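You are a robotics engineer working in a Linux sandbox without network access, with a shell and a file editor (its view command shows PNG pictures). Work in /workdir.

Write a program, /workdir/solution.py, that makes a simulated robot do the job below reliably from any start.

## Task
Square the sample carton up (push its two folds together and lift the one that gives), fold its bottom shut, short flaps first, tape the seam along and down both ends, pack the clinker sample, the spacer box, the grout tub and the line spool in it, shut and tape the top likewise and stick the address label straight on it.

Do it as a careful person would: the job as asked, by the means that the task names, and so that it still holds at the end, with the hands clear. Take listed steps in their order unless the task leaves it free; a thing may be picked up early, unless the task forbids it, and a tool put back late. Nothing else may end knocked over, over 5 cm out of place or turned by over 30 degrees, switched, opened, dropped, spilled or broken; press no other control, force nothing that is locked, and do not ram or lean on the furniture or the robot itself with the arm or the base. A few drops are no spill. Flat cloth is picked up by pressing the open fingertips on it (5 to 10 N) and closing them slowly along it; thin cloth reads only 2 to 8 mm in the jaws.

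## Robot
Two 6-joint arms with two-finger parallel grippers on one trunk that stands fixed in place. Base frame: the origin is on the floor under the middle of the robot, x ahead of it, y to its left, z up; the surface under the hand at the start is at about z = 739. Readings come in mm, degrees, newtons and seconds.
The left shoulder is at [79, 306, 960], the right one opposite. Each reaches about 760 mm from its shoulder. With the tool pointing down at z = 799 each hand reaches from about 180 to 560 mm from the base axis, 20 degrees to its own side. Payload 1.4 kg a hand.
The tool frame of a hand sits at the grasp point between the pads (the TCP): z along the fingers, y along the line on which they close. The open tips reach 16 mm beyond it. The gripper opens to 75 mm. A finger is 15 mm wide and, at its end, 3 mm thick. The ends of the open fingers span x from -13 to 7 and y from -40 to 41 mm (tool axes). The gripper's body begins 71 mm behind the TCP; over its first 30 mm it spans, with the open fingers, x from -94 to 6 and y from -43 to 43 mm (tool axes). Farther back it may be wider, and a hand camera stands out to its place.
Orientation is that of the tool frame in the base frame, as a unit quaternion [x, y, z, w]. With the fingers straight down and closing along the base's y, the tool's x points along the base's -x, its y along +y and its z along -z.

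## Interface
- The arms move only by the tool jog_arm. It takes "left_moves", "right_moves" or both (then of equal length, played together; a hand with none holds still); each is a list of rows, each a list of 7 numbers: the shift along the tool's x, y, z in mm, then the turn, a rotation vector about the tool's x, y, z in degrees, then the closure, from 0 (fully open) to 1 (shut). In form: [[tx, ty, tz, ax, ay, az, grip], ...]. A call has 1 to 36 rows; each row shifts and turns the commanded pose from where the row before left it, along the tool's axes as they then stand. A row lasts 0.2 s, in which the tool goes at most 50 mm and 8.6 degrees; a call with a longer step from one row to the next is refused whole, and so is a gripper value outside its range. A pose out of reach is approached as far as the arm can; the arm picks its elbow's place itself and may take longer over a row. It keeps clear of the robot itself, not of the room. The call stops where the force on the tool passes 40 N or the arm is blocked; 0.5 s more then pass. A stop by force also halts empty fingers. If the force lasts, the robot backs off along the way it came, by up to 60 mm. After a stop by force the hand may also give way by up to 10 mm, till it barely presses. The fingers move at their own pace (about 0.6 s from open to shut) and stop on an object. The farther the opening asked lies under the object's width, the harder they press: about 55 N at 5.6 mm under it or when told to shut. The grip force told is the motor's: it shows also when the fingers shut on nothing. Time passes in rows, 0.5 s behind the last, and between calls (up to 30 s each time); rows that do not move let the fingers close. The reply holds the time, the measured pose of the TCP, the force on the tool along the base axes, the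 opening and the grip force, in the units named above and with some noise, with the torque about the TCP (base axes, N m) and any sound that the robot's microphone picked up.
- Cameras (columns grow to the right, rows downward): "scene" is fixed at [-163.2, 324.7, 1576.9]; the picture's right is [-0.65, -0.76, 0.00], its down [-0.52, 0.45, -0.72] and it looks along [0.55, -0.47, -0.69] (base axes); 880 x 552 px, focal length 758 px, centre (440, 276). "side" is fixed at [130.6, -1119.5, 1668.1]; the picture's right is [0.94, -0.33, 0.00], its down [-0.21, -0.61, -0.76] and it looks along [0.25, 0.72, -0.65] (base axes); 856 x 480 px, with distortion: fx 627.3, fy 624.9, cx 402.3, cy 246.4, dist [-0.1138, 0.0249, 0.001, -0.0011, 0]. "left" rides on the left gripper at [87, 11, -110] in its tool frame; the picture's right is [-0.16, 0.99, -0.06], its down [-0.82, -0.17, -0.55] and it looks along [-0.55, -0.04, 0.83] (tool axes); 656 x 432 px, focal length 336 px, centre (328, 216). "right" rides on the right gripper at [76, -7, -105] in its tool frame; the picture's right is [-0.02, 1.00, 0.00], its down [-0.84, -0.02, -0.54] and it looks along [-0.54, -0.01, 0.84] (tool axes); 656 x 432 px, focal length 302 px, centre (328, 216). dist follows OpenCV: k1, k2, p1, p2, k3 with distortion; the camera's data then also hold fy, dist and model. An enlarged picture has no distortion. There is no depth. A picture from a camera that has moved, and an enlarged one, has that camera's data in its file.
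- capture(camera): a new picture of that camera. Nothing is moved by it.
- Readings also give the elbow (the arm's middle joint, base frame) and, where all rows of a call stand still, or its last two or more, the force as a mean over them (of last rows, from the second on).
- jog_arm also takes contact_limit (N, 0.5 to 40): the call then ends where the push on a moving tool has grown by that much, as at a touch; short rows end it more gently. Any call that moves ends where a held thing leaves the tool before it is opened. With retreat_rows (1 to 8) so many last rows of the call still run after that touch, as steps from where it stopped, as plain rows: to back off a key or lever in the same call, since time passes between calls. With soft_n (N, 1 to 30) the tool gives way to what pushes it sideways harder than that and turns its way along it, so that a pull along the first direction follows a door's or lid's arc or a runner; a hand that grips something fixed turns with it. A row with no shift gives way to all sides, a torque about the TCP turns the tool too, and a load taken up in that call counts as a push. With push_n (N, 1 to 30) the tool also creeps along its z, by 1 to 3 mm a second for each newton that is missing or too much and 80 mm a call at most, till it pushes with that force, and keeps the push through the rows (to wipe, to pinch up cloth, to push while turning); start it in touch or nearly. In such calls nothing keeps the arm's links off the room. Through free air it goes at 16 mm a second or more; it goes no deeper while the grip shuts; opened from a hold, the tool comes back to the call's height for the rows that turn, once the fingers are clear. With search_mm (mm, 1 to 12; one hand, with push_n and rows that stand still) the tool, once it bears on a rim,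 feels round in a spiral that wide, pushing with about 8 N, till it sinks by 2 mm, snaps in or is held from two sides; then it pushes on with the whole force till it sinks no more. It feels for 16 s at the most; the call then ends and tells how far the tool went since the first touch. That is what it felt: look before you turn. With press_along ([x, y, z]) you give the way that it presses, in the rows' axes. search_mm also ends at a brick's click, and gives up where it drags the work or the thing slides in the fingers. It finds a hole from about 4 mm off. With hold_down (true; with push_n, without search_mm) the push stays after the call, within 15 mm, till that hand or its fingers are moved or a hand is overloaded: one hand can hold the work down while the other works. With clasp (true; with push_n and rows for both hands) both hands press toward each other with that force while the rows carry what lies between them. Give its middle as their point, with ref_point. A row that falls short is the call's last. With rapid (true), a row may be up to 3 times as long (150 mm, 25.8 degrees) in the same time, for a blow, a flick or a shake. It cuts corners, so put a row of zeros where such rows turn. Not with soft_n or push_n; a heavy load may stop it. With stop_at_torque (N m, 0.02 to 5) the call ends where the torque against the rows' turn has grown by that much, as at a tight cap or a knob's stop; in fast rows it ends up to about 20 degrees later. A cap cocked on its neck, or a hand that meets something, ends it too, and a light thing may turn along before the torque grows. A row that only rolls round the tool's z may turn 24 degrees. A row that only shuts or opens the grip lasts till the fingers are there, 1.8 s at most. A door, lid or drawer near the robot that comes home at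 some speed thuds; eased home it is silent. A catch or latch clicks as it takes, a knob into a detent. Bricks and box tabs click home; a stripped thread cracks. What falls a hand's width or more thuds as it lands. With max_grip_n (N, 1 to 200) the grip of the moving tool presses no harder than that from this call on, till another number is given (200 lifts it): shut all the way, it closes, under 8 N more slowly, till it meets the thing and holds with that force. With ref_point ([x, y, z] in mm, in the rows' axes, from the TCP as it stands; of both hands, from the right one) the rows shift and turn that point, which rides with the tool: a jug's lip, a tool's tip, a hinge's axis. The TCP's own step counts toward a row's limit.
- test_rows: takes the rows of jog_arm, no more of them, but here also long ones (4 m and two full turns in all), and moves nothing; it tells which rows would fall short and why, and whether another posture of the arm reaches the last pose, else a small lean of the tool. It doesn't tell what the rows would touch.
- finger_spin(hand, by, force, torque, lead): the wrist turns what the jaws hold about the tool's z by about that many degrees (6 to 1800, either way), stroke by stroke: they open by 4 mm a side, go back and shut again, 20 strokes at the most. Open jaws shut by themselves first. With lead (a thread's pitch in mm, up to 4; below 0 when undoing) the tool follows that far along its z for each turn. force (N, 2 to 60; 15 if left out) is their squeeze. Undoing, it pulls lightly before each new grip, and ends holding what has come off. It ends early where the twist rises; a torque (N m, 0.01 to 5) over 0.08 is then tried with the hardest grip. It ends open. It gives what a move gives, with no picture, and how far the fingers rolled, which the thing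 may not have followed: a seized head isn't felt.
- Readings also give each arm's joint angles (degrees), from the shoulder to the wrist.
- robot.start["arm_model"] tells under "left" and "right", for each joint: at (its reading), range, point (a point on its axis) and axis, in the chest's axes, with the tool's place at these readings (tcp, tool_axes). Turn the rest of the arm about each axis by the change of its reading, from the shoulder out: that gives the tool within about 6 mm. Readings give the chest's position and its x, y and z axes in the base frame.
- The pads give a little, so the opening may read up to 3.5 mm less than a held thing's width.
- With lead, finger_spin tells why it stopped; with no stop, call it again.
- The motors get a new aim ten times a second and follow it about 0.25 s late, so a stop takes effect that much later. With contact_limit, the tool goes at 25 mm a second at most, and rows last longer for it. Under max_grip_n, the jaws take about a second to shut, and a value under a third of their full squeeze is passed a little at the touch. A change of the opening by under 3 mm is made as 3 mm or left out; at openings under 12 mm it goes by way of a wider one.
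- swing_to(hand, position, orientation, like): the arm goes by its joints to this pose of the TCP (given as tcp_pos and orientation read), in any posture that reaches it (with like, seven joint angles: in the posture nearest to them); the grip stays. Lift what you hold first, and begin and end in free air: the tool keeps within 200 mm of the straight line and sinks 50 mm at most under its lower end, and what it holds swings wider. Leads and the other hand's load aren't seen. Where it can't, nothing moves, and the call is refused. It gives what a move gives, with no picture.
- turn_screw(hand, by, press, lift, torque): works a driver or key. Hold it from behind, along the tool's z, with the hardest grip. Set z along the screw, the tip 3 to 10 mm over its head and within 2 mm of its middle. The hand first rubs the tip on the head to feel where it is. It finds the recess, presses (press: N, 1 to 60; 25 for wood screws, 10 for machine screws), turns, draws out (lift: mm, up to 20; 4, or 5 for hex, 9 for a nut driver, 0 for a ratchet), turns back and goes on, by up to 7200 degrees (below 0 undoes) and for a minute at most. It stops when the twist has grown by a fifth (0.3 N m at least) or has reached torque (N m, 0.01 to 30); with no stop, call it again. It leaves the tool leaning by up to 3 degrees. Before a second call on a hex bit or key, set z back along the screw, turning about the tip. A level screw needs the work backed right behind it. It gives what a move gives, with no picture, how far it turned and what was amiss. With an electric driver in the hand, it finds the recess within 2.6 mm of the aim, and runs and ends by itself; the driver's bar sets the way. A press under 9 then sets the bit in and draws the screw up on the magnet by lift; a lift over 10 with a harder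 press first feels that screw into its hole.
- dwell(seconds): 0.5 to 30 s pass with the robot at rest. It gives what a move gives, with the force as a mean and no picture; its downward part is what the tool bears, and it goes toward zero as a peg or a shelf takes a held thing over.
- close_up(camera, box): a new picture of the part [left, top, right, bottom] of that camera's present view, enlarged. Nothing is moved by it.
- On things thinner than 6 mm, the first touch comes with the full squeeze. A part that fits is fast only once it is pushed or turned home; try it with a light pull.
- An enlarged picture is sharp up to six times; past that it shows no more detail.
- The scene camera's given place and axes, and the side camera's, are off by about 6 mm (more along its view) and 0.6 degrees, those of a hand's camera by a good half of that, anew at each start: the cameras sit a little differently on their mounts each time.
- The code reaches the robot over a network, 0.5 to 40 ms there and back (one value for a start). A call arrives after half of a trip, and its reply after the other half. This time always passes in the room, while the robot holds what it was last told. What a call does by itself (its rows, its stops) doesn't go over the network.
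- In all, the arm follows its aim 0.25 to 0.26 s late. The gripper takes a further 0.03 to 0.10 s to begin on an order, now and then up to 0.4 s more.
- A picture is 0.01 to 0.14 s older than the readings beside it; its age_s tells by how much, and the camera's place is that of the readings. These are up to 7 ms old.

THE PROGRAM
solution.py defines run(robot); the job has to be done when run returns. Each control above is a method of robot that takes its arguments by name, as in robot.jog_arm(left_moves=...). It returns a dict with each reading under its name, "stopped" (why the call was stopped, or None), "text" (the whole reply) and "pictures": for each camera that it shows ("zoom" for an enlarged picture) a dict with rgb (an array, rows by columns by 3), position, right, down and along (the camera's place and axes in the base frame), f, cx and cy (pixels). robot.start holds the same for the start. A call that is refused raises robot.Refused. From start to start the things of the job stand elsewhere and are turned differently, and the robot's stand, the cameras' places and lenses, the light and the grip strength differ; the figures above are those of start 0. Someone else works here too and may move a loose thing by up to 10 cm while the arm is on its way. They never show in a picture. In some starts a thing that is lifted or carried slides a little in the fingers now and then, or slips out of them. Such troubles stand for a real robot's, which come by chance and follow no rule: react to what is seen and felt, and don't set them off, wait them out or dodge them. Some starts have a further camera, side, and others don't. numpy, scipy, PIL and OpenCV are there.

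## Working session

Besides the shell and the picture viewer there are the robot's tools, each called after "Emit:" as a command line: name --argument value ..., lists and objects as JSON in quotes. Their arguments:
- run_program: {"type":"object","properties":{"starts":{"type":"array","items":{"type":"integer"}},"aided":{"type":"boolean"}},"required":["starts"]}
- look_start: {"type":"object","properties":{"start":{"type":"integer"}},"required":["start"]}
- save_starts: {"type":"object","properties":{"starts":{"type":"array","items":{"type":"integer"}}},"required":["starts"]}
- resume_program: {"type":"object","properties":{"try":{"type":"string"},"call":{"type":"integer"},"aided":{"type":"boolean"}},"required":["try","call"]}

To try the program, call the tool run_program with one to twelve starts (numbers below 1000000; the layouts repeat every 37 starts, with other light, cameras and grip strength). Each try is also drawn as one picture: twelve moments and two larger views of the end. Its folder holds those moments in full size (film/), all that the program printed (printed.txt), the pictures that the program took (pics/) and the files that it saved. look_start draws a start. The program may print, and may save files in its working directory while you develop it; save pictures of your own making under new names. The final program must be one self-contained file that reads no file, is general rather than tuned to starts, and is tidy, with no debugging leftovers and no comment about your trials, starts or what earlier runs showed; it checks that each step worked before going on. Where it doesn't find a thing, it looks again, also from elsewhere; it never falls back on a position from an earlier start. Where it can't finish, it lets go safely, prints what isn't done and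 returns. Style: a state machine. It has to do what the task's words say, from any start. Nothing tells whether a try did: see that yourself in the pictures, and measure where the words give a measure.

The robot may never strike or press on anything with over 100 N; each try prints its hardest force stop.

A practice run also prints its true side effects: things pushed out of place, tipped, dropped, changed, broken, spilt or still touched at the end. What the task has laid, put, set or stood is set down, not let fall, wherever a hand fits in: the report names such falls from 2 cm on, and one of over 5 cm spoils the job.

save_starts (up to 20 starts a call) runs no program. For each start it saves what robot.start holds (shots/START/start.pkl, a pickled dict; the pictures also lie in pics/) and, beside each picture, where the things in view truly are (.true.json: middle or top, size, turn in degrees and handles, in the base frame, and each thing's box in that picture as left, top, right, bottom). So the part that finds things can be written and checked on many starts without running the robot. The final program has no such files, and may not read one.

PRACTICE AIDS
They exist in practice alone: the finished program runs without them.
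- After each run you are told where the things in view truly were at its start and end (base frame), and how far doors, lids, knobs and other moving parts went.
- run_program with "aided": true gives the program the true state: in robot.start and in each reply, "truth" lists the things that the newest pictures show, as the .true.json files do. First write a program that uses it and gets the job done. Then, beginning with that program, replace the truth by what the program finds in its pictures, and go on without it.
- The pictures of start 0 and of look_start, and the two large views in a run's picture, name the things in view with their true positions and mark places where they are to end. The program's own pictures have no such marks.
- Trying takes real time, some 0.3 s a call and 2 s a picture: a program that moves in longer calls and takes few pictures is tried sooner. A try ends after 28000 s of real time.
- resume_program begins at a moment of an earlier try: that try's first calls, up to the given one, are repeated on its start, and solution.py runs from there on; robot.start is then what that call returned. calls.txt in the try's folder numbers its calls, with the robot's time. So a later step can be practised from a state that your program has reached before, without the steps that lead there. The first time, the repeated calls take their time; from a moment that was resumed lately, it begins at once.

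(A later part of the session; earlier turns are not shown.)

```bash
cd /workdir && cat src/h_poses.py src/d_rig.py
```

```text
# ---------------------------------------------------------------- ways of the hands

TIP = vec(-3, 0, 16)
TOP, END = 54.5, 114.0
LABEL = (-37.0, 0.0)
HELD_LABEL = pose((LABEL[0], 9, TOP + 74), rot(40 * X))


def touching(hand, point, axes, force=(0, 0, 0), spot=TIP):
    """The aim that puts a spot of the hand on a point and exerts a force there."""
    tool = pose(point - axes[:3, :3] @ spot, axes)
    return hand.pushing(tool, point, np.asarray(force, float)) if any(force) else as_aim(tool)


def on(hand, frame, point, axes, down=0.0, spot=TIP):
    """The same with the point and the axes given in a frame, pressing downward."""
    return touching(hand, apply(frame, point), frame[:3, :3] @ axes, -down * Z, spot)


def on_flap(box, across, y, aside, roll, droop=0, out=0):
    """The tool's pose on the back flap while that is in line with its wall."""
    return box @ pose(80 * across + vec(2, y, 110 + out), rot(droop * Y) @ pointing(-90, aside, roll))


def raising(lying, upright, y, aside, roll, droop, lean):
    """The way of a hand that takes a lying carton by its upper flap, rolls it upright and leaves it.

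    The fingers start drooping against the flap and end leaning outward; the flap bends to suit.
    """
    foot = vec(-84, 0, -upright.frame[2, 3])
    path = [on_flap(lying.frame, lying.across, y, aside, roll, droop, 50 - droop / 2)]
    for angle in range(0, 91, 10):
        frame = blend(lying.frame @ about(foot, 90 * Y), upright.frame, min(1, angle / 60)) @ about(foot, (angle - 90) * Y)
        tool = on_flap(frame, lying.across, y, aside, roll, max(0, droop - angle) + min(0, 90 - angle - lean))
        path.append(shifted(tool, 6 * (0 < angle < 90) * Z))
    return path + [on_flap(upright.frame, upright.across, y, aside, roll, -lean - 8, 52)]


def clasping(hand, box, point, lean, force=0, back=0, pull=0):
    """The aim at which the open hand sits astride a front corner, its outer finger pressing on a point of the end wall."""
    axes = rot(-lean * Y) @ pointing(-90 * hand.way, 27, -90 * hand.way)
    return touching(hand, apply(box, point + back * rot(-lean * Y)[:, 2]), box[:3, :3] @ axes,
                    force * (0.1 * Z - hand.way * box[:3, 1]) + pull, TIP + 37.5 * hand.way * np.sign(axes[1, 1]) * Y)


def sliding(hand, start, goal, lean, drag):
    """A hand's legs in sliding the clasped carton from one frame to another."""
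    def at(box, force=0, out=0, back=0, pull=0):
        return clasping(hand, box, vec(-66, hand.way * (END + out), 25), lean, force, back, pull)

    way = (at(goal).tool - at(start).tool)[:3, 3]
    return {"reach": [at(start, 0, 25, 30), at(start, 0, 12)],
            "slide": [at(start), *(at(blend(start, goal, share), 6, pull=drag * way / max(norm(way), 8)) for share in (0, 0.5, 1))],
            "leave": [at(goal), at(goal, 0, 15), at(goal, 0, 25, 45)]}


def tipping(hand, box, height, first, last):
    """A hand's legs in rolling the clasped carton over its far edge, leaning first by one angle and at last by another."""
    def at(angle, force=0, out=0, back=0):
        slide = np.interp(angle, (0, 40, 70, 90), (0, 117 + 0.8 * height, 117 + 0.8 * height, 210))
        point = apply(about((84, 0, -130.5), angle * Y), (-66, hand.way * (END + out), height)) + (-slide, 0.6 * min(angle, 40), 0)
        return clasping(hand, box, point, max(first - angle, last), force, back)

    return {"reach": [at(0, 0, 25, 30), at(0, 0, 12)], "clasp": [at(0), at(0, 6)],
            "roll": [at(angle, 6) for angle in range(10, 91, 10)], "leave": [at(90), at(90, 0, 15), at(90, 0, 25, 45)]}


UNPINCHING = ((67, 46, 14), (74, 28, 22), (82, 10, 30), (90, 0, 34))  # the flap's angle, the hand's tilt, the jaws' width


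def short_fold(hand, box, way, start, pitch):
    """The legs of folding a short flap (way: 1 left, -1 right): pinched at first, then pressed by the outer finger."""
    def at(angle, tilt, width=34, down=0, reach=60):
        point = apply(pose((0, 112 * way, 46.5), rot(angle * way * X)), (-25, 2 * way * (width > 0), reach))
        return on(hand, box, point, rot(tilt * way * X) @ pointing(0, pitch), down, TIP + way * width / 2 * Y)

    return {"reach": [at(start, start, 0, reach=110), at(start, start, 0)],
            "fold": [at(angle, angle, 0, 3) for angle in np.linspace(start, 60, 5)[1:]],
            "open": [at(*stage, 5) for stage in UNPINCHING],
            "press": [at(100, 0, down=6), at(113, 0, down=6)],
            "leave": [at(90, 0), at(66, 0), at(30, 0, reach=115)]}


def spreading(hand, start, goal, way, angle, y, axes):
    """The legs of pinching a long flap (way: 1 back, -1 front) from above, drawing the carton by it and bending it outward."""
    def at(box, angle, down=0, up=0):
        return on(hand, box @ pose((80 * way, 0, 50.5), rot(-angle * way * Y)), (2 * way, y, 54 + up), axes, down)

    return {"reach": [at(start, angle, 0, 46), at(start, angle)], "draw": [at(blend(start, goal, share), angle) for share in (0.5, 1)],
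            "bend": [at(goal, -5, 2), at(goal, -14, 2), at(goal, -5)], "leave": [at(goal, -5, 0, 46)]}


def long_fold(hand, box, way, start, pitch):
    """The legs of folding a long flap (way: 1 back, -1 front), pinched at its left corner.

    The hand leaves still pressing down, so that the lower finger's rough side stays off the flap.
    """
    def at(angle, down=0, out=0, width=4):
        axes = pointing(-90, pitch)
        return on(hand, box @ pose((80 * way, 0, 50.5), rot(-angle * way * Y)), vec(way * width / 2, 76, 53) - out * axes[:, 2], axes, down)

    angles = np.linspace(start, 76, 8)
    return {"reach": [at(start, 0, 62), at(start)], "begin": [at(angle, 4) for angle in angles[:4]],
            "fold": [at(angle, 5) for angle in angles[4:]], "open": [at(76, 5, 0, 24)],
            "leave": [at(77, 4, 18, 24), at(77, 0, 40, 24), at(72, 0, 56, 24)]}


def ironing(hand, box, lean):
    """The legs of keeping both short flaps down with the fingers' slanted backs."""
    def at(y, height, down=0):
        axes = rot(-max(lean, lean - 11 + 0.16 * height - 0.17 * y) * Y) @ pointing(90, 33, 180)
        return on(hand, box, (-8, y, 50.5 + height), axes, down, vec(-53, 0, -22))

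    return {"reach": [at(-50, 115), at(0, 25), at(0, -5, 5)], "leave": [at(0, 20), at(-50, 60), at(-90, 110)]}


def keeping(hand, box, lean):
    """The legs of keeping the long flaps down at their right ends: first the back one, then both with a finger on each."""
    def at(x, height, down=0):
        axes = rot(-(lean + 0.3 * max(0, height - 20)) * Y) @ pointing(90, 15, 180)
        return on(hand, box, (x, -76, TOP + height), axes, down, TIP - 10 * X)

    x = max(24, 15 + lean)
    return {"reach": [at(x, 45), at(x, 20 - x / 4), at(x, 20 - x / 4, 5)], "back": [at(x, 0, 12)], "lift": [at(x, 6), at(x, 42)],
            "spread": [at(0, 42)], "both": [at(0, 20), at(0, 18, 6)], "shut": [at(0, 4, 18)]}


def forking(hand, box, pitch):
    """The legs of holding both long flaps shut from the left."""
    def at(y, height, down=0):
        return on(hand, box, (0, y, TOP + height), pointing(-90, pitch + (y - 60) / 4), down, TIP + 10 * X)

    return {"reach": [at(130, 45), at(60, 25)], "press": [at(60, 0, down) for down in (3, 11, 19)],
            "leave": [at(60, 0), at(66, 15), at(130, 45)]}


def pressing(hand, box, spot, axes, force):
    """The legs of pressing the shut fingers on a spot of the carton's top."""
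    def at(height, down=0):
        return on(hand, box, (*spot, TOP + height), axes, down, TIP - np.clip(100 * axes[2], (-10, -3, 0), (10, 3, 0)))

    return {"reach": [at(30), at(8)], "press": [at(0, down) for down in np.linspace(0, force, 4)], "leave": [at(0), at(30)]}


def taping(hand, box, grip, drag=0.4):
    """The legs of rolling the gun up the right wall, along the seam and down the left wall, and of tipping its blade in."""
    def at(y, z, facing, lean, force=0, off=0, pull=drag):
        normal, ahead = vec(0, sin(facing), cos(facing)), vec(0, cos(facing), -sin(facing))
        gun = box @ pose(vec(0, y, z) + (12 + off) * normal, rot(-lean * X) @ axes_zx(-X, -Z)) @ pose(-ROLLER)
        return hand.pushing(gun @ shifted(grip, -29 * Z), apply(gun, ROLLER), box[:3, :3] @ (pull * (force > 0) * ahead - force * normal))

    return {"reach": [at(-END, 45, -90, -28, off=50), at(-END, 0, -90, -30, off=12)],
            "stick": [at(-END, 0, -90, -30), at(-END, 0, -90, -30, 5.5, pull=0)],
            "begin": [at(-END, 30, -90, -30, 5), *(at(-END, TOP, facing, 6 + 0.4 * facing, 2) for facing in (-90, -60, -30, 0)),
                      at(-100, TOP, 0, 6, 6), at(-20, TOP, 0, 0, 6)],
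            "along": [at(60, TOP, 0, 40, 6), at(100, TOP, 0, 59, 5)],
            "edge": [at(END + 11, TOP, 0, 59, 1.5)],
            "end": [at(END, 45, 90, 59, 1), at(END, 40, 90, 59, 5), at(END, 2, 90, 57, 5)],
            "cut": [at(END, z, 90, lean, 3.5, max(0, 42 - lean) / 2)
                    for z, lean in ((-6, 48), (-12, 41), (-16, 37), (-8, 35), (-2, 32), (4, 29), (12, 27))],
            "leave": [at(END, -2, 90, 40, off=24), at(END, 110, 90, 30, off=24), at(-60, TOP, 0, 0, off=50)]}


def peeling(hand, place, pitch, twist):
    """The legs of taking the label by its free end and peeling it off the feeder; twist turns the tool against the label."""
    def at(x, z):
        return on(hand, placed(*place, 75), (x, 0, z), pointing(0, pitch) @ twist)

    return {"reach": [at(-88, 22), at(-70, 8), at(-44, 0)], "peel": [at(-42, 15), at(-35, 40), at(-20, 70), at(-10, 100), at(-10, 140)]}


def laying(hand, box, pitch, twist):
    """The legs of laying the label beside the seam, far end first, and of drawing the fingers out from under it."""
    def at(y, height):
        return on(hand, box, (LABEL[0], y, TOP + height), pointing(-90, pitch) @ twist)

    return {"reach": [at(44, 100)], "lay": [at(44 - height ** 2 / 220, height) for height in (55, 40, 25, 12, 5)],
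            "open": [at(44, 9)], "leave": [at(100, 9), at(150, 45)]}


# ---------------------------------------------------------------- motion

Aim = collections.namedtuple("Aim", "tool give")


def as_aim(target):
    return target if isinstance(target, Aim) else Aim(target, np.zeros(6))


def whole(legs):
    return [aim for leg in legs.values() for aim in leg]


class Hand:
    """One arm. Its targets are true tool poses, or aims that also exert a force."""

    FRICTION = vec(0.15, 0.3, 0.22, 0.2, 0.27, 0.25)

    def __init__(self, rig, side, start):
        self.rig, self.side, self.way = rig, side, 1 if side == "left" else -1
        self.model, self.chain = (Chain(start["arm_model"][side], vec(*start["chest position"])) for _ in range(2))
        self.chain.base = pose(-BENCH_HEIGHT * Z)
        self.take(start)
        self.camera = inverse(self.read) @ camera_pose(start["pictures"][side])
        self.mount = np.eye(4)
        self.jaws = self.width
        self.load, self.weight, self.load_centre = np.zeros((0, 4)), 0.0, np.zeros(3)
        self.start_from_here()

    def take(self, reply):
        self.read = pose(reply[self.side + "_tcp_pos"], Rotation.from_quat(reply[self.side + "_orientation"]).as_matrix())
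        self.joints = np.array(reply[self.side + "_joint angles"])[Chain.USED]
        self.force = np.array(reply.get(self.side + "_mean force", reply[self.side + "_wrist_force"]))
        self.width = reply[self.side + "_gripper_width"]

    def start_from_here(self):
        self.command, self.aim, self.lead = self.read, Aim(self.tool, -self.sag(self.tool)), np.zeros(6)

    def carry(self, balls=(), weight=0.0, centre=(0, 0, 0)):
        """Tell what the hand holds: its balls, its weight and where that acts, in the tool frame."""
        tool, give = self.aim.tool, self.aim.give + self.sag(self.aim.tool)
        self.load, self.weight, self.load_centre = np.reshape(balls, (-1, 4)), weight, centre
        self.aim = Aim(tool, give - self.sag(tool))

    def sag(self, tool):
        return self.pushing(tool, apply(tool, self.load_centre), self.weight * Z).give if self.weight else np.zeros(6)

    @property
    def other(self):
        return self.rig.right if self is self.rig.left else self.rig.left

    @property
    def tool(self):
        """Where the tool truly is."""
        return self.chain.forward(self.joints + self.chain.droop(self.joints))

    def bearing(self, point):
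        """The heading from the arm's foot to a point."""
        return heading(point - apply(self.chain.base, self.chain.foot))

    def shape(self, width=None):
        lens = self.camera[:3, 3] - 7 * self.camera[:3, 2]
        width = max(self.width, self.jaws) if width is None else width
        return np.vstack([[(*lens, 17)], string_of_balls(lens, vec(5, 0, -115), 7, 8)[2:], hand_balls(round(width)), self.load])

    def body(self):
        return self.chain.balls(self.joints, self.shape())

    def pushing(self, tool, point, force):
        return Aim(tool, self.chain.give(self.chain.solve(tool)[0], point, force))

    def lag(self, spot, way):
        """How far a spot of the hand stays behind its aim along a way, and the force that would take it there."""
        point = apply(self.aim.tool, spot)
        distance = (point - apply(self.tool, spot)) @ way
        return distance, distance / (1000 * np.radians(self.pushing(self.aim.tool, point, way).give) ** 2 @ Chain.STIFFNESS)

    def readings_for(self, tool):
        joints, spare = self.chain.solve(tool)
        if spare < -8:
            raise Trouble(f"the {self.side} hand cannot reach {tool[:3, 3].round()}")
        return joints - self.chain.droop(joints)

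    def command_for(self, joints, aim):
        low, high = self.model.range.T
        joints = joints + aim.give + self.sag(aim.tool)
        return self.model.forward(np.clip(joints, np.maximum(low + 1, vec(-180, -180, 22, -180, 0, -180)), high - 1))

    def rows_to(self, aim, count):
        """Rows (command, aim, lead) to an aim; each joint is led on by as much as its friction holds it back."""
        start, out = self.aim, []
        before = self.readings_for(start.tool)
        for share in np.linspace(0, 1, count + 1)[1:]:
            self.aim = Aim(blend(start.tool, aim.tool, share), start.give + share * (aim.give - start.give))
            joints = self.readings_for(self.aim.tool)
            self.lead = np.clip(self.lead + joints - before,
                                np.minimum(self.lead, -self.FRICTION), np.maximum(self.lead, self.FRICTION))
            out.append((self.command_for(joints + self.lead, self.aim), self.aim, self.lead))
            before = joints
        return out

    def steps(self, commands):
        """The robot's rows that lead through these commands."""
        steps = [inverse(a) @ b for a, b in zip([self.command, *commands], commands)]
        return [np.round([*step[:3, 3], *turn_of(step), np.clip(1 - self.jaws / 75, 0, 1)], 7).tolist() for step in steps]

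    def move(self, *targets, **how):
        return self.rig.move({self: targets}, **how)

    def settle(self):
        """In free air, take out the error that friction has left."""
        for gain in (1.0, 0.8):
            error = gap(self.tool, self.aim.tool)[0]
            if error < 1.8:
                break
            self.lead = self.lead + gain * min(1, 10 / error) * (self.readings_for(self.aim.tool) - self.joints)
            self.move(self.aim, hold=1)

    def grip(self, width, force=200.0, hold=1):
        self.jaws = width
        return self.move(self.aim, hold=hold, max_grip_n=force)

    def clearance(self, joints, blocks=None, width=None):
        """Room around the arm in one posture or a stack of them."""
        balls = self.chain.balls(joints, self.shape(width))
        return np.minimum(block_clearance(balls, self.rig.obstacles() if blocks is None else blocks),
                          block_clearance(balls[..., :-3, :], trunk(self.chain.base)) - 15)

    def margin(self, targets, blocks=None, width=None):
        """How well the arm can take all these poses: its least room in mm, a degree to a joint's end counting as 3."""
        postures, least = [], math.inf
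        for target in targets:
            joints, spare = self.chain.solve(as_aim(target).tool)
            if spare < 0:
                return spare - 100
            postures.append(joints)
            least = min(least, 3 * spare)
        return min(least, self.clearance(np.array(postures), blocks, width).min())

    def choose(self, ways, purpose, width=0, beside=()):
        """The first way (name of a leg: its targets) of working on the carton that the arm can take well.

        Beside are targets that the other hand has to go through while this one presses.
        """
        blocks = self.rig.obstacles("backdrop", CARTON)

        def score(legs):
            margin = self.margin(whole(legs), blocks, width)
            if beside and margin > -3:
                margin = min(margin, ball_clearance(self.sweep(legs["press"], width), self.other.sweep(beside)))
            if beside and margin > -3 and self.rig.arms_meet(self, legs["press"][-1:], beside):
                margin = -math.inf
            return margin

        return choose(ways, score, purpose)

    def sweep(self, targets, width=None):
        """The balls that the arm fills at all of these targets."""
        return np.vstack(self.chain.balls([self.chain.solve(as_aim(target).tool)[0] for target in targets], self.shape(width)))

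    def free_room(self, joints):
        return np.minimum(self.clearance(joints), ball_clearance(self.chain.balls(joints, self.shape()), self.other.body()))

    def travel(self, target, jaws=None, step=35.0):
        """Go to a pose round all known obstacles; a swing on the spot then rids the command of the rows' summed errors."""
        tool = as_aim(target).tool
        if jaws is not None:
            self.jaws = jaws
        for margin in (30, 12):
            way = route(self.chain, self.chain.solve(self.aim.tool)[0], self.chain.solve(tool)[0], self.free_room, margin)
            if way is not None:
                break
        else:
            raise Trouble(f"the {self.side} hand finds no free way to {tool[:3, 3].round()}")
        self.lead = np.clip(self.lead, -self.FRICTION, self.FRICTION)
        self.move(*self.chain.forward(way[:-1]), tool, step=step)
        with contextlib.suppress(Trouble):
            self.rig.call("swing_to", hand=self.side, position=self.command[:3, 3].tolist(),
                          orientation=Rotation.from_matrix(self.command[:3, :3]).as_quat().tolist(),
                          like=np.insert(self.joints, 2, 0).tolist())

    def reach(self, targets, jaws):
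        """Travel to the first target and go on straight, coming to rest exactly on the last."""
        self.travel(targets[0], jaws)
        self.move(*targets[1:], step=12)
        self.settle()

    def leave(self, targets, step=12):
        """Draw back from the carton, and make sure that it does not come along."""
        self.move(*targets, step=step, hold=1)
        if gap(self.tool, self.aim.tool)[0] > 14:
            raise Trouble(f"the {self.side} hand is caught")

    def back_off(self):
        """Stop pressing, let go of a flap and draw back into free air."""
        self.move(self.tool, step=10)
        if self.jaws == 0 and self.width > 1.2 and not len(self.load):
            self.grip(24, hold=2)
        ways = [shifted(self.aim.tool, up * Z - back * self.aim.tool[:3, 2])
                for back, up in ((60, 20), (45, 45), (0, 70), (60, 0), (25, 10), (0, 25))]
        if self.clearance(self.joints) < 25:
            self.move(choose(ways, lambda way: self.margin([way]), "draw back", least=-60), step=10)


class Rig:
    """Both arms, the cameras and the things (name: blocks) that the arms have to keep off."""

    def __init__(self, robot):
        self.robot = robot
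        self.left, self.right = self.hands = [Hand(self, side, robot.start) for side in SIDES]
        self.fixed = {name: View(name, picture, shifted(camera_pose(picture), -BENCH_HEIGHT * Z), [])
                      for name, picture in robot.start["pictures"].items() if name not in SIDES}
        self.things = {}

    def obstacles(self, *but):
        return [block for name, blocks in self.things.items() if name not in but for block in blocks]

    def call(self, control, **arguments):
        try:
            reply = getattr(self.robot, control)(**arguments)
        except self.robot.Refused as refusal:
            raise Trouble(f"{control} was refused: {refusal}") from None
        for hand in self.hands:
            if hand.side + "_tcp_pos" in reply:
                hand.take(reply)
        return reply

    def move(self, paths, step=35.0, turn=7.0, hold=0, **options):
        """Lead one hand or both (hand: targets) straight from target to target, in step; tell what was heard."""
        before = {hand: (hand.aim, hand.lead) for hand in paths}
        rows = {hand: [] for hand in paths}
        try:
            for targets in zip(*paths.values()):
                aims = dict(zip(paths, map(as_aim, targets)))
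                gaps = [gap(*(hand.command_for(hand.readings_for(a.tool), a) for a in (hand.aim, aim)))
                        for hand, aim in aims.items()]
                count = max(1, *(math.ceil(max(way / step, angle / turn)) for way, angle in gaps))
                for hand, aim in aims.items():
                    rows[hand] += hand.rows_to(aim, count)
        finally:
            for hand in paths:
                hand.aim, hand.lead = before[hand]
        rows = {hand: part + part[-1:] * hold for hand, part in rows.items()}
        return "".join(self.jog({hand: part[first:first + 36] for hand, part in rows.items()}, options)
                       for first in range(0, len(rows[hand]), 36))

    def arms_meet(self, hand, first, then):
        """Whether the arms would meet if a hand went through some targets and the other one then through its own."""
        paths = {hand: first + first[-1:] * len(then), hand.other: [hand.other.aim] * len(first) + then}
        moves = {hand.side + "_moves": hand.steps([hand.command_for(hand.readings_for(aim.tool), aim) for aim in path])
                 for hand, path in paths.items()}
        return "other arm" in self.call("test_rows", **moves)["text"]

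    def jog(self, rows, options):
        moves = {hand.side + "_moves": hand.steps([row[0] for row in part]) for hand, part in rows.items()}
        verdict = self.call("test_rows", **moves)["text"]
        if "fall short" in verdict:
            raise Trouble(verdict)
        reply = self.call("jog_arm", **moves, **options)
        stop = reply["stopped"] or next((key for key in reply if "out of reach" in key), None)
        for hand, part in rows.items():
            hand.command, hand.aim, hand.lead = part[-1]
            if stop:
                hand.start_from_here()
        if stop:
            raise Trouble(stop)
        return str(reply.get("heard", ""))

    def view_of(self, camera, picture):
        if camera in SIDES:
            hand = self.hands[SIDES.index(camera)]
            correction = hand.tool @ hand.mount @ inverse(hand.model.forward(hand.joints))
        else:
            correction = self.fixed[camera].frame @ inverse(self.fixed[camera].told)
        return View(camera, picture, correction @ camera_pose(picture), [hand.body() for hand in self.hands])

    def see(self, camera):
        return self.view_of(camera, self.call("capture", camera=camera)["pictures"][camera])

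    def close_ups(self, centre, radius):
        """Enlarged pictures of a ball of space from the fixed cameras."""
        views = []
        for camera, whole in self.fixed.items():
            middle, reach, size = whole.project(centre), radius / whole.scale(centre), whole.rgb.shape[1::-1]
            box = np.clip([middle - reach, middle + reach], 0, size).astype(int)
            if (box[1] - box[0]).min() > max(16, 0.6 * reach):
                reply = self.call("close_up", camera=camera, box=box.ravel().tolist())
                views.append(self.view_of(camera, reply["pictures"]["zoom"]))
        return views
```

```bash
cd /workdir && cat src/a_base.py src/g_things.py src/j_porter.py
```

```text
import collections
import contextlib
import functools
import itertools
import math

import cv2
import numpy as np
from scipy import ndimage, sparse, spatial
from scipy.spatial.transform import Rotation

X, Y, Z = np.eye(3)
SIDES = ("left", "right")
BENCH_HEIGHT = 739.0
CARTON, GUN, FEEDER = "sample carton", "tape gun", "label feeder"


class Trouble(Exception):
    """A step did not work out."""


def best_of(options, score, enough):
    """The first option that scores well enough, else the best one, with its score."""
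    best, top = None, -math.inf
    for option in options:
        value = score(option)
        if value > top:
            best, top = option, value
        if value >= enough:
            break
    return best, top


def choose(options, score, purpose, enough=15.0, least=-3.0):
    best, top = best_of(options, score, enough)
    if top < least:
        raise Trouble(f"there is no room to {purpose}")
    return best


# ---------------------------------------------------------------- geometry

def vec(*values):
    return np.array(values, float)


def norm(v):
    return float(np.linalg.norm(v))


def unit(v):
    v = np.asarray(v, float)
    return v / np.linalg.norm(v, axis=-1, keepdims=True)


def wrap(angle, period=360.0):
    return (angle + period / 2) % period - period / 2


def sin(angle):
    return math.sin(math.radians(angle))


def cos(angle):
    return math.cos(math.radians(angle))


def atan2(y, x):
    return math.degrees(math.atan2(y, x))


def heading(v):
    return atan2(v[1], v[0])


def rot(turn):
    """Rotation matrix of a rotation vector in degrees."""
    return cv2.Rodrigues(np.radians(np.asarray(turn, float)))[0]


def turn_of(matrix):
    """Rotation vector in degrees of a rotation matrix or pose."""
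    return Rotation.from_matrix(matrix[:3, :3]).as_rotvec(degrees=True)


def pose(position=(0, 0, 0), axes=None):
    out = np.eye(4)
    out[:3, 3] = position
    if axes is not None:
        out[:3, :3] = axes[:3, :3]
    return out


def inverse(frame):
    return pose(-frame[:3, :3].T @ frame[:3, 3], frame[:3, :3].T)


def apply(frame, points):
    return np.asarray(points, float) @ frame[:3, :3].T + frame[:3, 3]


def shifted(frame, by):
    """The pose moved along the axes that it is given in."""
    return pose(frame[:3, 3] + by, frame)


def about(point, turn):
    """The motion that turns by a rotation vector about a point."""
    point, matrix = np.asarray(point, float), rot(turn)
    return pose(point - matrix @ point, matrix)


def axes_zx(z, x):
    """Axes with the given z and with x as near to the given one as can be."""
    z = unit(z)
    y = unit(np.cross(z, x))
    return np.column_stack([np.cross(y, z), y, z])


def blend(a, b, share):
    turn = turn_of(a[:3, :3].T @ b[:3, :3])
    return pose(a[:3, 3] + share * (b[:3, 3] - a[:3, 3]), a[:3, :3] @ rot(share * turn))


def gap(a, b):
    """Distance and angle between two poses."""
    return norm(a[:3, 3] - b[:3, 3]), norm(turn_of(a[:3, :3].T @ b[:3, :3]))


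def pointing(yaw, pitch=0.0, roll=0.0):
    """Tool axes: fingers down, then raised by pitch toward the heading yaw, rolled about themselves."""
    return rot(yaw * Z) @ rot(-pitch * Y) @ np.diag([-1.0, 1.0, -1.0]) @ rot(roll * Z)


# ---------------------------------------------------------------- the things

def placed(x, y, yaw, z=0.0):
    return pose((x, y, z), rot(yaw * Z))


def cuboid(colour, x, y, yaw, length, width, height):
    return [Block(placed(x, y, yaw, height / 2), (length, width, height), colour)]


def drum(colour, core, share, x, y, yaw, diameter, height):
    """A cylinder whose top shows a smaller circle."""
    return [Block(placed(x, y, yaw, height / 2), (diameter, height), colour),
            Block(placed(x, y, yaw, height - 1), (share * diameter, 2), core)]


HANDLE, ROLLER = vec(-128, -28, 0), vec(106, -59, 0)


def tape_gun(x, y, yaw):
    """The gun on its side, by the middle of its roll; x points from the handle toward the head."""
    frame = placed(x, y, yaw, 29)
    return [Block(frame, (108, 48), "orange"), Block(frame, (75, 50), "red"),
            Block(frame @ pose(HANDLE), (120, 19, 30), "red"), Block(frame @ pose(ROLLER), (24, 52), "dark")]


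def gun_balls():
    """The gun as balls in its own frame."""
    return np.vstack([[(27 * cos(a), 27 * sin(a), 0, 29) for a in range(0, 360, 45)],
                      string_of_balls(HANDLE - 48 * X, HANDLE + 48 * X, 14, 5),
                      string_of_balls(ROLLER - 16 * Z, ROLLER + 16 * Z, 12, 3), [(72, -36, 0, 22)]])


def feeder(x, y, yaw):
    """The label feeder, by the middle of its label; x points from the label's free end into the feeder."""
    return [Block(placed(x, y, yaw, 75), (115, 77, 1), "white"),
            Block(placed(x, y, yaw, 37) @ pose(30 * X), (109, 118, 74), "dark")]


def bench_edge(x, y, yaw):
    return [Block(placed(x, y, yaw), (1, 900, 1))]


LEFT, RIGHT, FRONT, BACK = range(4)


class Carton:
    """The carton's shape. Its frame sits in the middle of the tube: z to the end in work, y to the left wall.

    Flaps are listed left, right, front, back; 0 degrees is in line with the wall and 90 is shut.
    """

    def __init__(self, x, y, yaw, lying, sealed, corner=90.0, flaps=(0, 0, 0, 0)):
        self.place, self.lying, self.sealed, self.corner, self.flaps = vec(x, y, yaw), lying, sealed, corner, vec(*flaps)
        self.across = vec(sin(corner), -cos(corner), 0)
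        if lying:
            self.frame = placed(x, y, yaw, 4) @ pose(axes=rot(-90 * Y)) @ pose(80 * self.across)
        else:
            self.frame = placed(x, y, yaw, 54.5 if sealed else 130.5)

    def moved(self, place):
        return Carton(*place, self.lying, self.sealed, self.corner, self.flaps)

    def wall(self, k):
        """The frame in the middle of a wall: x outward, z as the carton's."""
        side = vec(-self.across[1], self.across[0], 0)
        middle, outward = ((110 * Y, side), (-110 * Y, -side), (-80 * self.across, -X), (80 * self.across, X))[k]
        return self.frame @ pose(middle + 2 * outward, axes_zx(Z, outward))

    def flap(self, k, angle, end=1):
        length, hinge = (154, 46.5) if k < 2 else (214, 50.5)
        return Block(self.wall(k) @ pose((-2, 0, end * hinge), rot(-end * angle * Y)) @ pose((2, 0, end * 40)), (4, length, 80))

    def blocks(self):
        """The flaps in work, the walls, and the other flaps unless it stands on them shut."""
        return ([self.flap(k, angle) for k, angle in enumerate(self.flaps)]
                + [Block(self.wall(k), (4, 160, 93) if k < 2 else (4, 220, 101)) for k in range(4)]
                + [self.flap(k, 90 * self.sealed, -1) for k in range(4) if self.lying or not self.sealed])


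def flat_carton(x, y, yaw):
    return Carton(x, y, yaw, True, False, 2).blocks()


Kind = collections.namedtuple("Kind", "shape sizes yaws")
HALF_TURN = range(0, 180, 10)
KINDS = {
    "sample carton": Kind(flat_carton, (), range(-60, 61, 2)),
    "label feeder": Kind(feeder, (), range(-48, 49, 6)),
    "tape gun": Kind(tape_gun, (), range(-120, 121, 3)),
    "spare roll": Kind(functools.partial(drum, "orange", None, 0.74), (103, 49), [0]),
    "crayon pack": Kind(functools.partial(cuboid, "yellow"), (151, 60, 22), HALF_TURN),
    "grout tub": Kind(functools.partial(drum, "blue", "blue", 0.82), (54, 38), [0]),
    "line spool": Kind(functools.partial(drum, None, "orange", 0.8), (52, 37), [0]),
    "spacer box": Kind(functools.partial(cuboid, "green"), (80, 48, 35), HALF_TURN),
    "clinker sample": Kind(functools.partial(cuboid, "brick"), (115, 52, 25), HALF_TURN),
}


# ---------------------------------------------------------------- carrying things

Handling = collections.namedtuple("Handling", "width squeeze weight centre balls grips turns leans")
Transfer = collections.namedtuple("Transfer", "name hand grip take put goal site margin")
Site = collections.namedtuple("Site", "places floor descent play enough", defaults=(0.0, (70 * Z, 20 * Z), 10.0, 14.0))
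Site.__doc__ = """Where a thing may be set down: places (x, y, yaw), their height, the way down, the jaws' play, the room asked."""
LOADS = {"clinker sample": (30, 2.5), "grout tub": (12, 0.8), "line spool": (15, 0.5), "spacer box": (10, 0.5)}  # squeeze, weight
REST = {"left": pose((260, 400, 210), pointing(20)), "right": pose((210, -490, 210), pointing(-50))}
WORKING_GRIP = pose((-86, HANDLE[1], 28), pointing(0, 10, 180))


def outline(blocks, spacing=14):
    """Small balls along the edges of blocks."""
    points = np.vstack([apply(block.frame, edge_marks(block, spacing)[0] * block.half) for block in blocks])
    return np.column_stack([points, np.ones(len(points))])


def handling(name, place):
    """How a thing is held; its centre, its balls and the grips (tool poses) are given from under its middle."""
    if name == GUN:
        grips = [WORKING_GRIP, *(pose((x, HANDLE[1], 28), pointing(0, tilt)) for x, tilt in ((-92, 30), (-86, 45), (-106, 15)))]
        return Handling(21, 200, 4.5, vec(-14, -10, 29), carried(pose(29 * Z), gun_balls()), grips, (0,), range(-25, 26, 5))
    width, height = place[-2:]
    tilts = (*sorted(range(-35, 36, 5), key=abs), 45, 55)
    grips = [pose((0, 0, max(height - 7, 22) + abs(tilt) / 9), pointing(0, tilt)) for tilt in tilts]
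    return Handling(width, *LOADS[name], height / 2 * Z, outline(KINDS[name].shape(0, 0, 0, *place[3:])[:1]), grips,
                    range(0, 360, 15 if len(place) == 5 else 180), range(-10, 11, 5))


class Porter:
    """Takes loose things up and sets them down."""

    def __init__(self, rig, scene):
        self.rig, self.scene, self.under_way = rig, scene, None

    def stance(self, hand, name, grip, site):
        """The best tool pose for holding a thing by a grip at one of a site's places, that place, and its margin."""
        how, blocks = handling(name, self.scene.places[name]), self.rig.obstacles("backdrop", name)

        def tools():
            for lean, place, turn in itertools.product(sorted(how.leans, key=abs), site.places, how.turns):
                yield placed(*place[:2], place[2] + turn, site.floor) @ about(grip[:3, 3], lean * X) @ grip, place, lean

        def score(option):
            tool, _, lean = option
            margin = hand.margin([tool, *(shifted(tool, up) for up in site.descent)], blocks, how.width + site.play)
            return min(margin, site.enough + 4) - abs(lean) * site.enough / 70

        (tool, place, _), margin = best_of(tools(), score, site.enough)
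        return tool, place, margin

    def pick_up(self, hand, name, grip, place):
        return self.stance(hand, name, grip, Site([place], play=10.0))

    def plan(self, name, hands, site, grips=None):
        """The best way for one of the hands to bring a thing to a site."""
        place = self.scene.places[name]

        def transfers():
            for hand, grip in itertools.product(hands, grips or handling(name, place).grips):
                take, _, first = self.pick_up(hand, name, grip, place)
                put, goal, second = self.stance(hand, name, grip, site) if first > -3 else (None, None, first)
                yield Transfer(name, hand, grip, take, put, goal, site, min(first, second))

        return best_of(transfers(), lambda transfer: transfer.margin, site.enough)[0]

    def approach(self, name, planner):
        """Bring a hand over a thing, look again, and plan anew for as long as the thing turns out to lie elsewhere."""
        for _ in range(4):
            transfer, before = planner(), self.scene.places[name]
            if transfer.margin < -3:
                raise Trouble(f"no hand can get at the {name}")
            hand = transfer.hand
            hand.travel(shifted(transfer.take, 70 * Z), 75)
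            hand.settle()
            if self.scene.locate(name, hand) < 6:
                now = self.scene.places[name]
                turn = wrap(now[2] - before[2], 180) if len(KINDS[name].yaws) > 1 else 0
                take = placed(*now[:2], turn) @ inverse(placed(*before[:2], 0)) @ transfer.take
                if gap(hand.tool, take)[0] > 80:
                    hand.travel(shifted(take, 70 * Z))
                return transfer._replace(take=take)
        raise Trouble(f"the {name} does not stay in its place")

    def take(self, transfer):
        name, hand, grip, tool = transfer[:4]
        how = handling(name, self.scene.places[name])
        hand.jaws = min(75, how.width + 18)
        hand.move(shifted(tool, 45 * Z), step=8)
        hand.settle()
        hand.move(tool, step=10)
        hand.settle()
        hand.grip(0, how.squeeze, hold=3)
        if abs(hand.width - how.width) > 7:
            hand.grip(min(75, how.width + 18))
            hand.move(shifted(tool, 70 * Z), step=15)
            raise Trouble(f"the {hand.side} hand did not get the {name}")
        del self.rig.things[name]
        self.under_way = transfer
        self.hold(name, hand, grip)
        hand.move(shifted(tool, 70 * Z), step=12)

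    def hold(self, name, hand, grip):
        how = handling(name, self.scene.places[name])
        hand.carry(carried(inverse(grip), how.balls), how.weight, apply(inverse(grip), how.centre))

    def true_grip(self, transfer):
        """The grip as the cameras show it, for a thing may slide in the fingers."""
        name, hand, grip = transfer[:3]
        blocks, tool = KINDS[name].shape(0, 0, 0, *self.scene.places[name][3:]), hand.tool

        def slid(*slip):
            return grip @ pose(slip[:3], rot(slip[3:]))

        hand.carry()
        views = self.scene.glance((tool @ inverse(grip))[:3, 3], 200)
        slip, quality = fit(lambda *slip: [block.moved(tool @ inverse(slid(*slip))) for block in blocks],
                            np.zeros(6), (6, 1, 4, 0.5, 4, 0.5), views, self.rig.obstacles("bench", "backdrop"))
        seen_slip(self, name, slip, quality, views, [block.moved(tool @ inverse(slid(*slip))) for block in blocks], hand, grip)
        grip = slid(*slip) if quality > 0.3 else grip
        self.hold(name, hand, grip)
        return grip

    def put(self, transfer):
        name, hand, site = transfer.name, transfer.hand, transfer.site
        load = carried(transfer.put, hand.load)
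        tool = shifted(transfer.put, (site.floor - 1 - (load[:, 2] - load[:, 3]).min()) * Z)
        way = [shifted(tool, up) for up in site.descent]
        hand.travel(way[0], step=25)
        for stop in way[1:]:
            hand.move(stop, step=15)
            hand.settle()
        hand.move(tool, step=6, hold=1)
        if hand.tool[2, 3] > tool[2, 3] + 16:
            raise Trouble(f"something is in the way of the {name}")
        hand.carry()
        hand.move(tool, step=5)
        hand.grip(hand.width + 11, hold=2)
        self.scene.note(name, (*transfer.goal[:3], *self.scene.places[name][3:]), site.floor)
        self.under_way = None
        hand.move(*way[::-1], step=15)

    def break_off(self):
        """Put a thing that is under way back where it lay, or look for it if it has slipped out."""
        transfer = self.under_way
        name, hand, place = transfer.name, transfer.hand, self.scene.places[transfer.name]
        if hand.width > 8:
            self.put(transfer._replace(put=transfer.take, goal=place, site=Site([place])))
            return
        self.under_way = None
        hand.carry()
        below = hand.tool @ inverse(transfer.grip)
        self.scene.note(name, (*below[:2, 3], heading(below[:, 0]), *place[3:]))
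        self.scene.locate(name, hand)

    def bring(self, name, hands, site):
        def planner():
            transfer = self.plan(name, hands, site)
            transfer.hand.other.travel(REST[transfer.hand.other.side])
            return transfer

        transfer = self.approach(name, planner)
        self.take(transfer)
        self.put(transfer)
        return transfer.hand

    def free_places(self, name, places, keep_out):
        """Those of the places (x, y, yaw) where a thing lies on the bench, clear of other things and of some balls."""
        sizes, others = self.scene.places[name][3:], self.rig.obstacles("bench", "backdrop", name)
        balls, on_bench = handling(name, self.scene.places[name]).balls, inverse(self.scene.edge)
        known = carried(on_bench, outline(self.rig.obstacles("bench", "backdrop")))[:, 1]
        for room, place in itertools.product((20, 9), places):
            there = carried(placed(*place), balls)
            inward, along = carried(on_bench, there).T[:2]
            if 10 < inward.min() and inward.max() < 350 and known.min() < along.min() and along.max() < known.max() + 10:
                if block_clearance(there, others) > room and block_clearance(keep_out, KINDS[name].shape(*place, *sizes)) > 10:
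                    yield place
```

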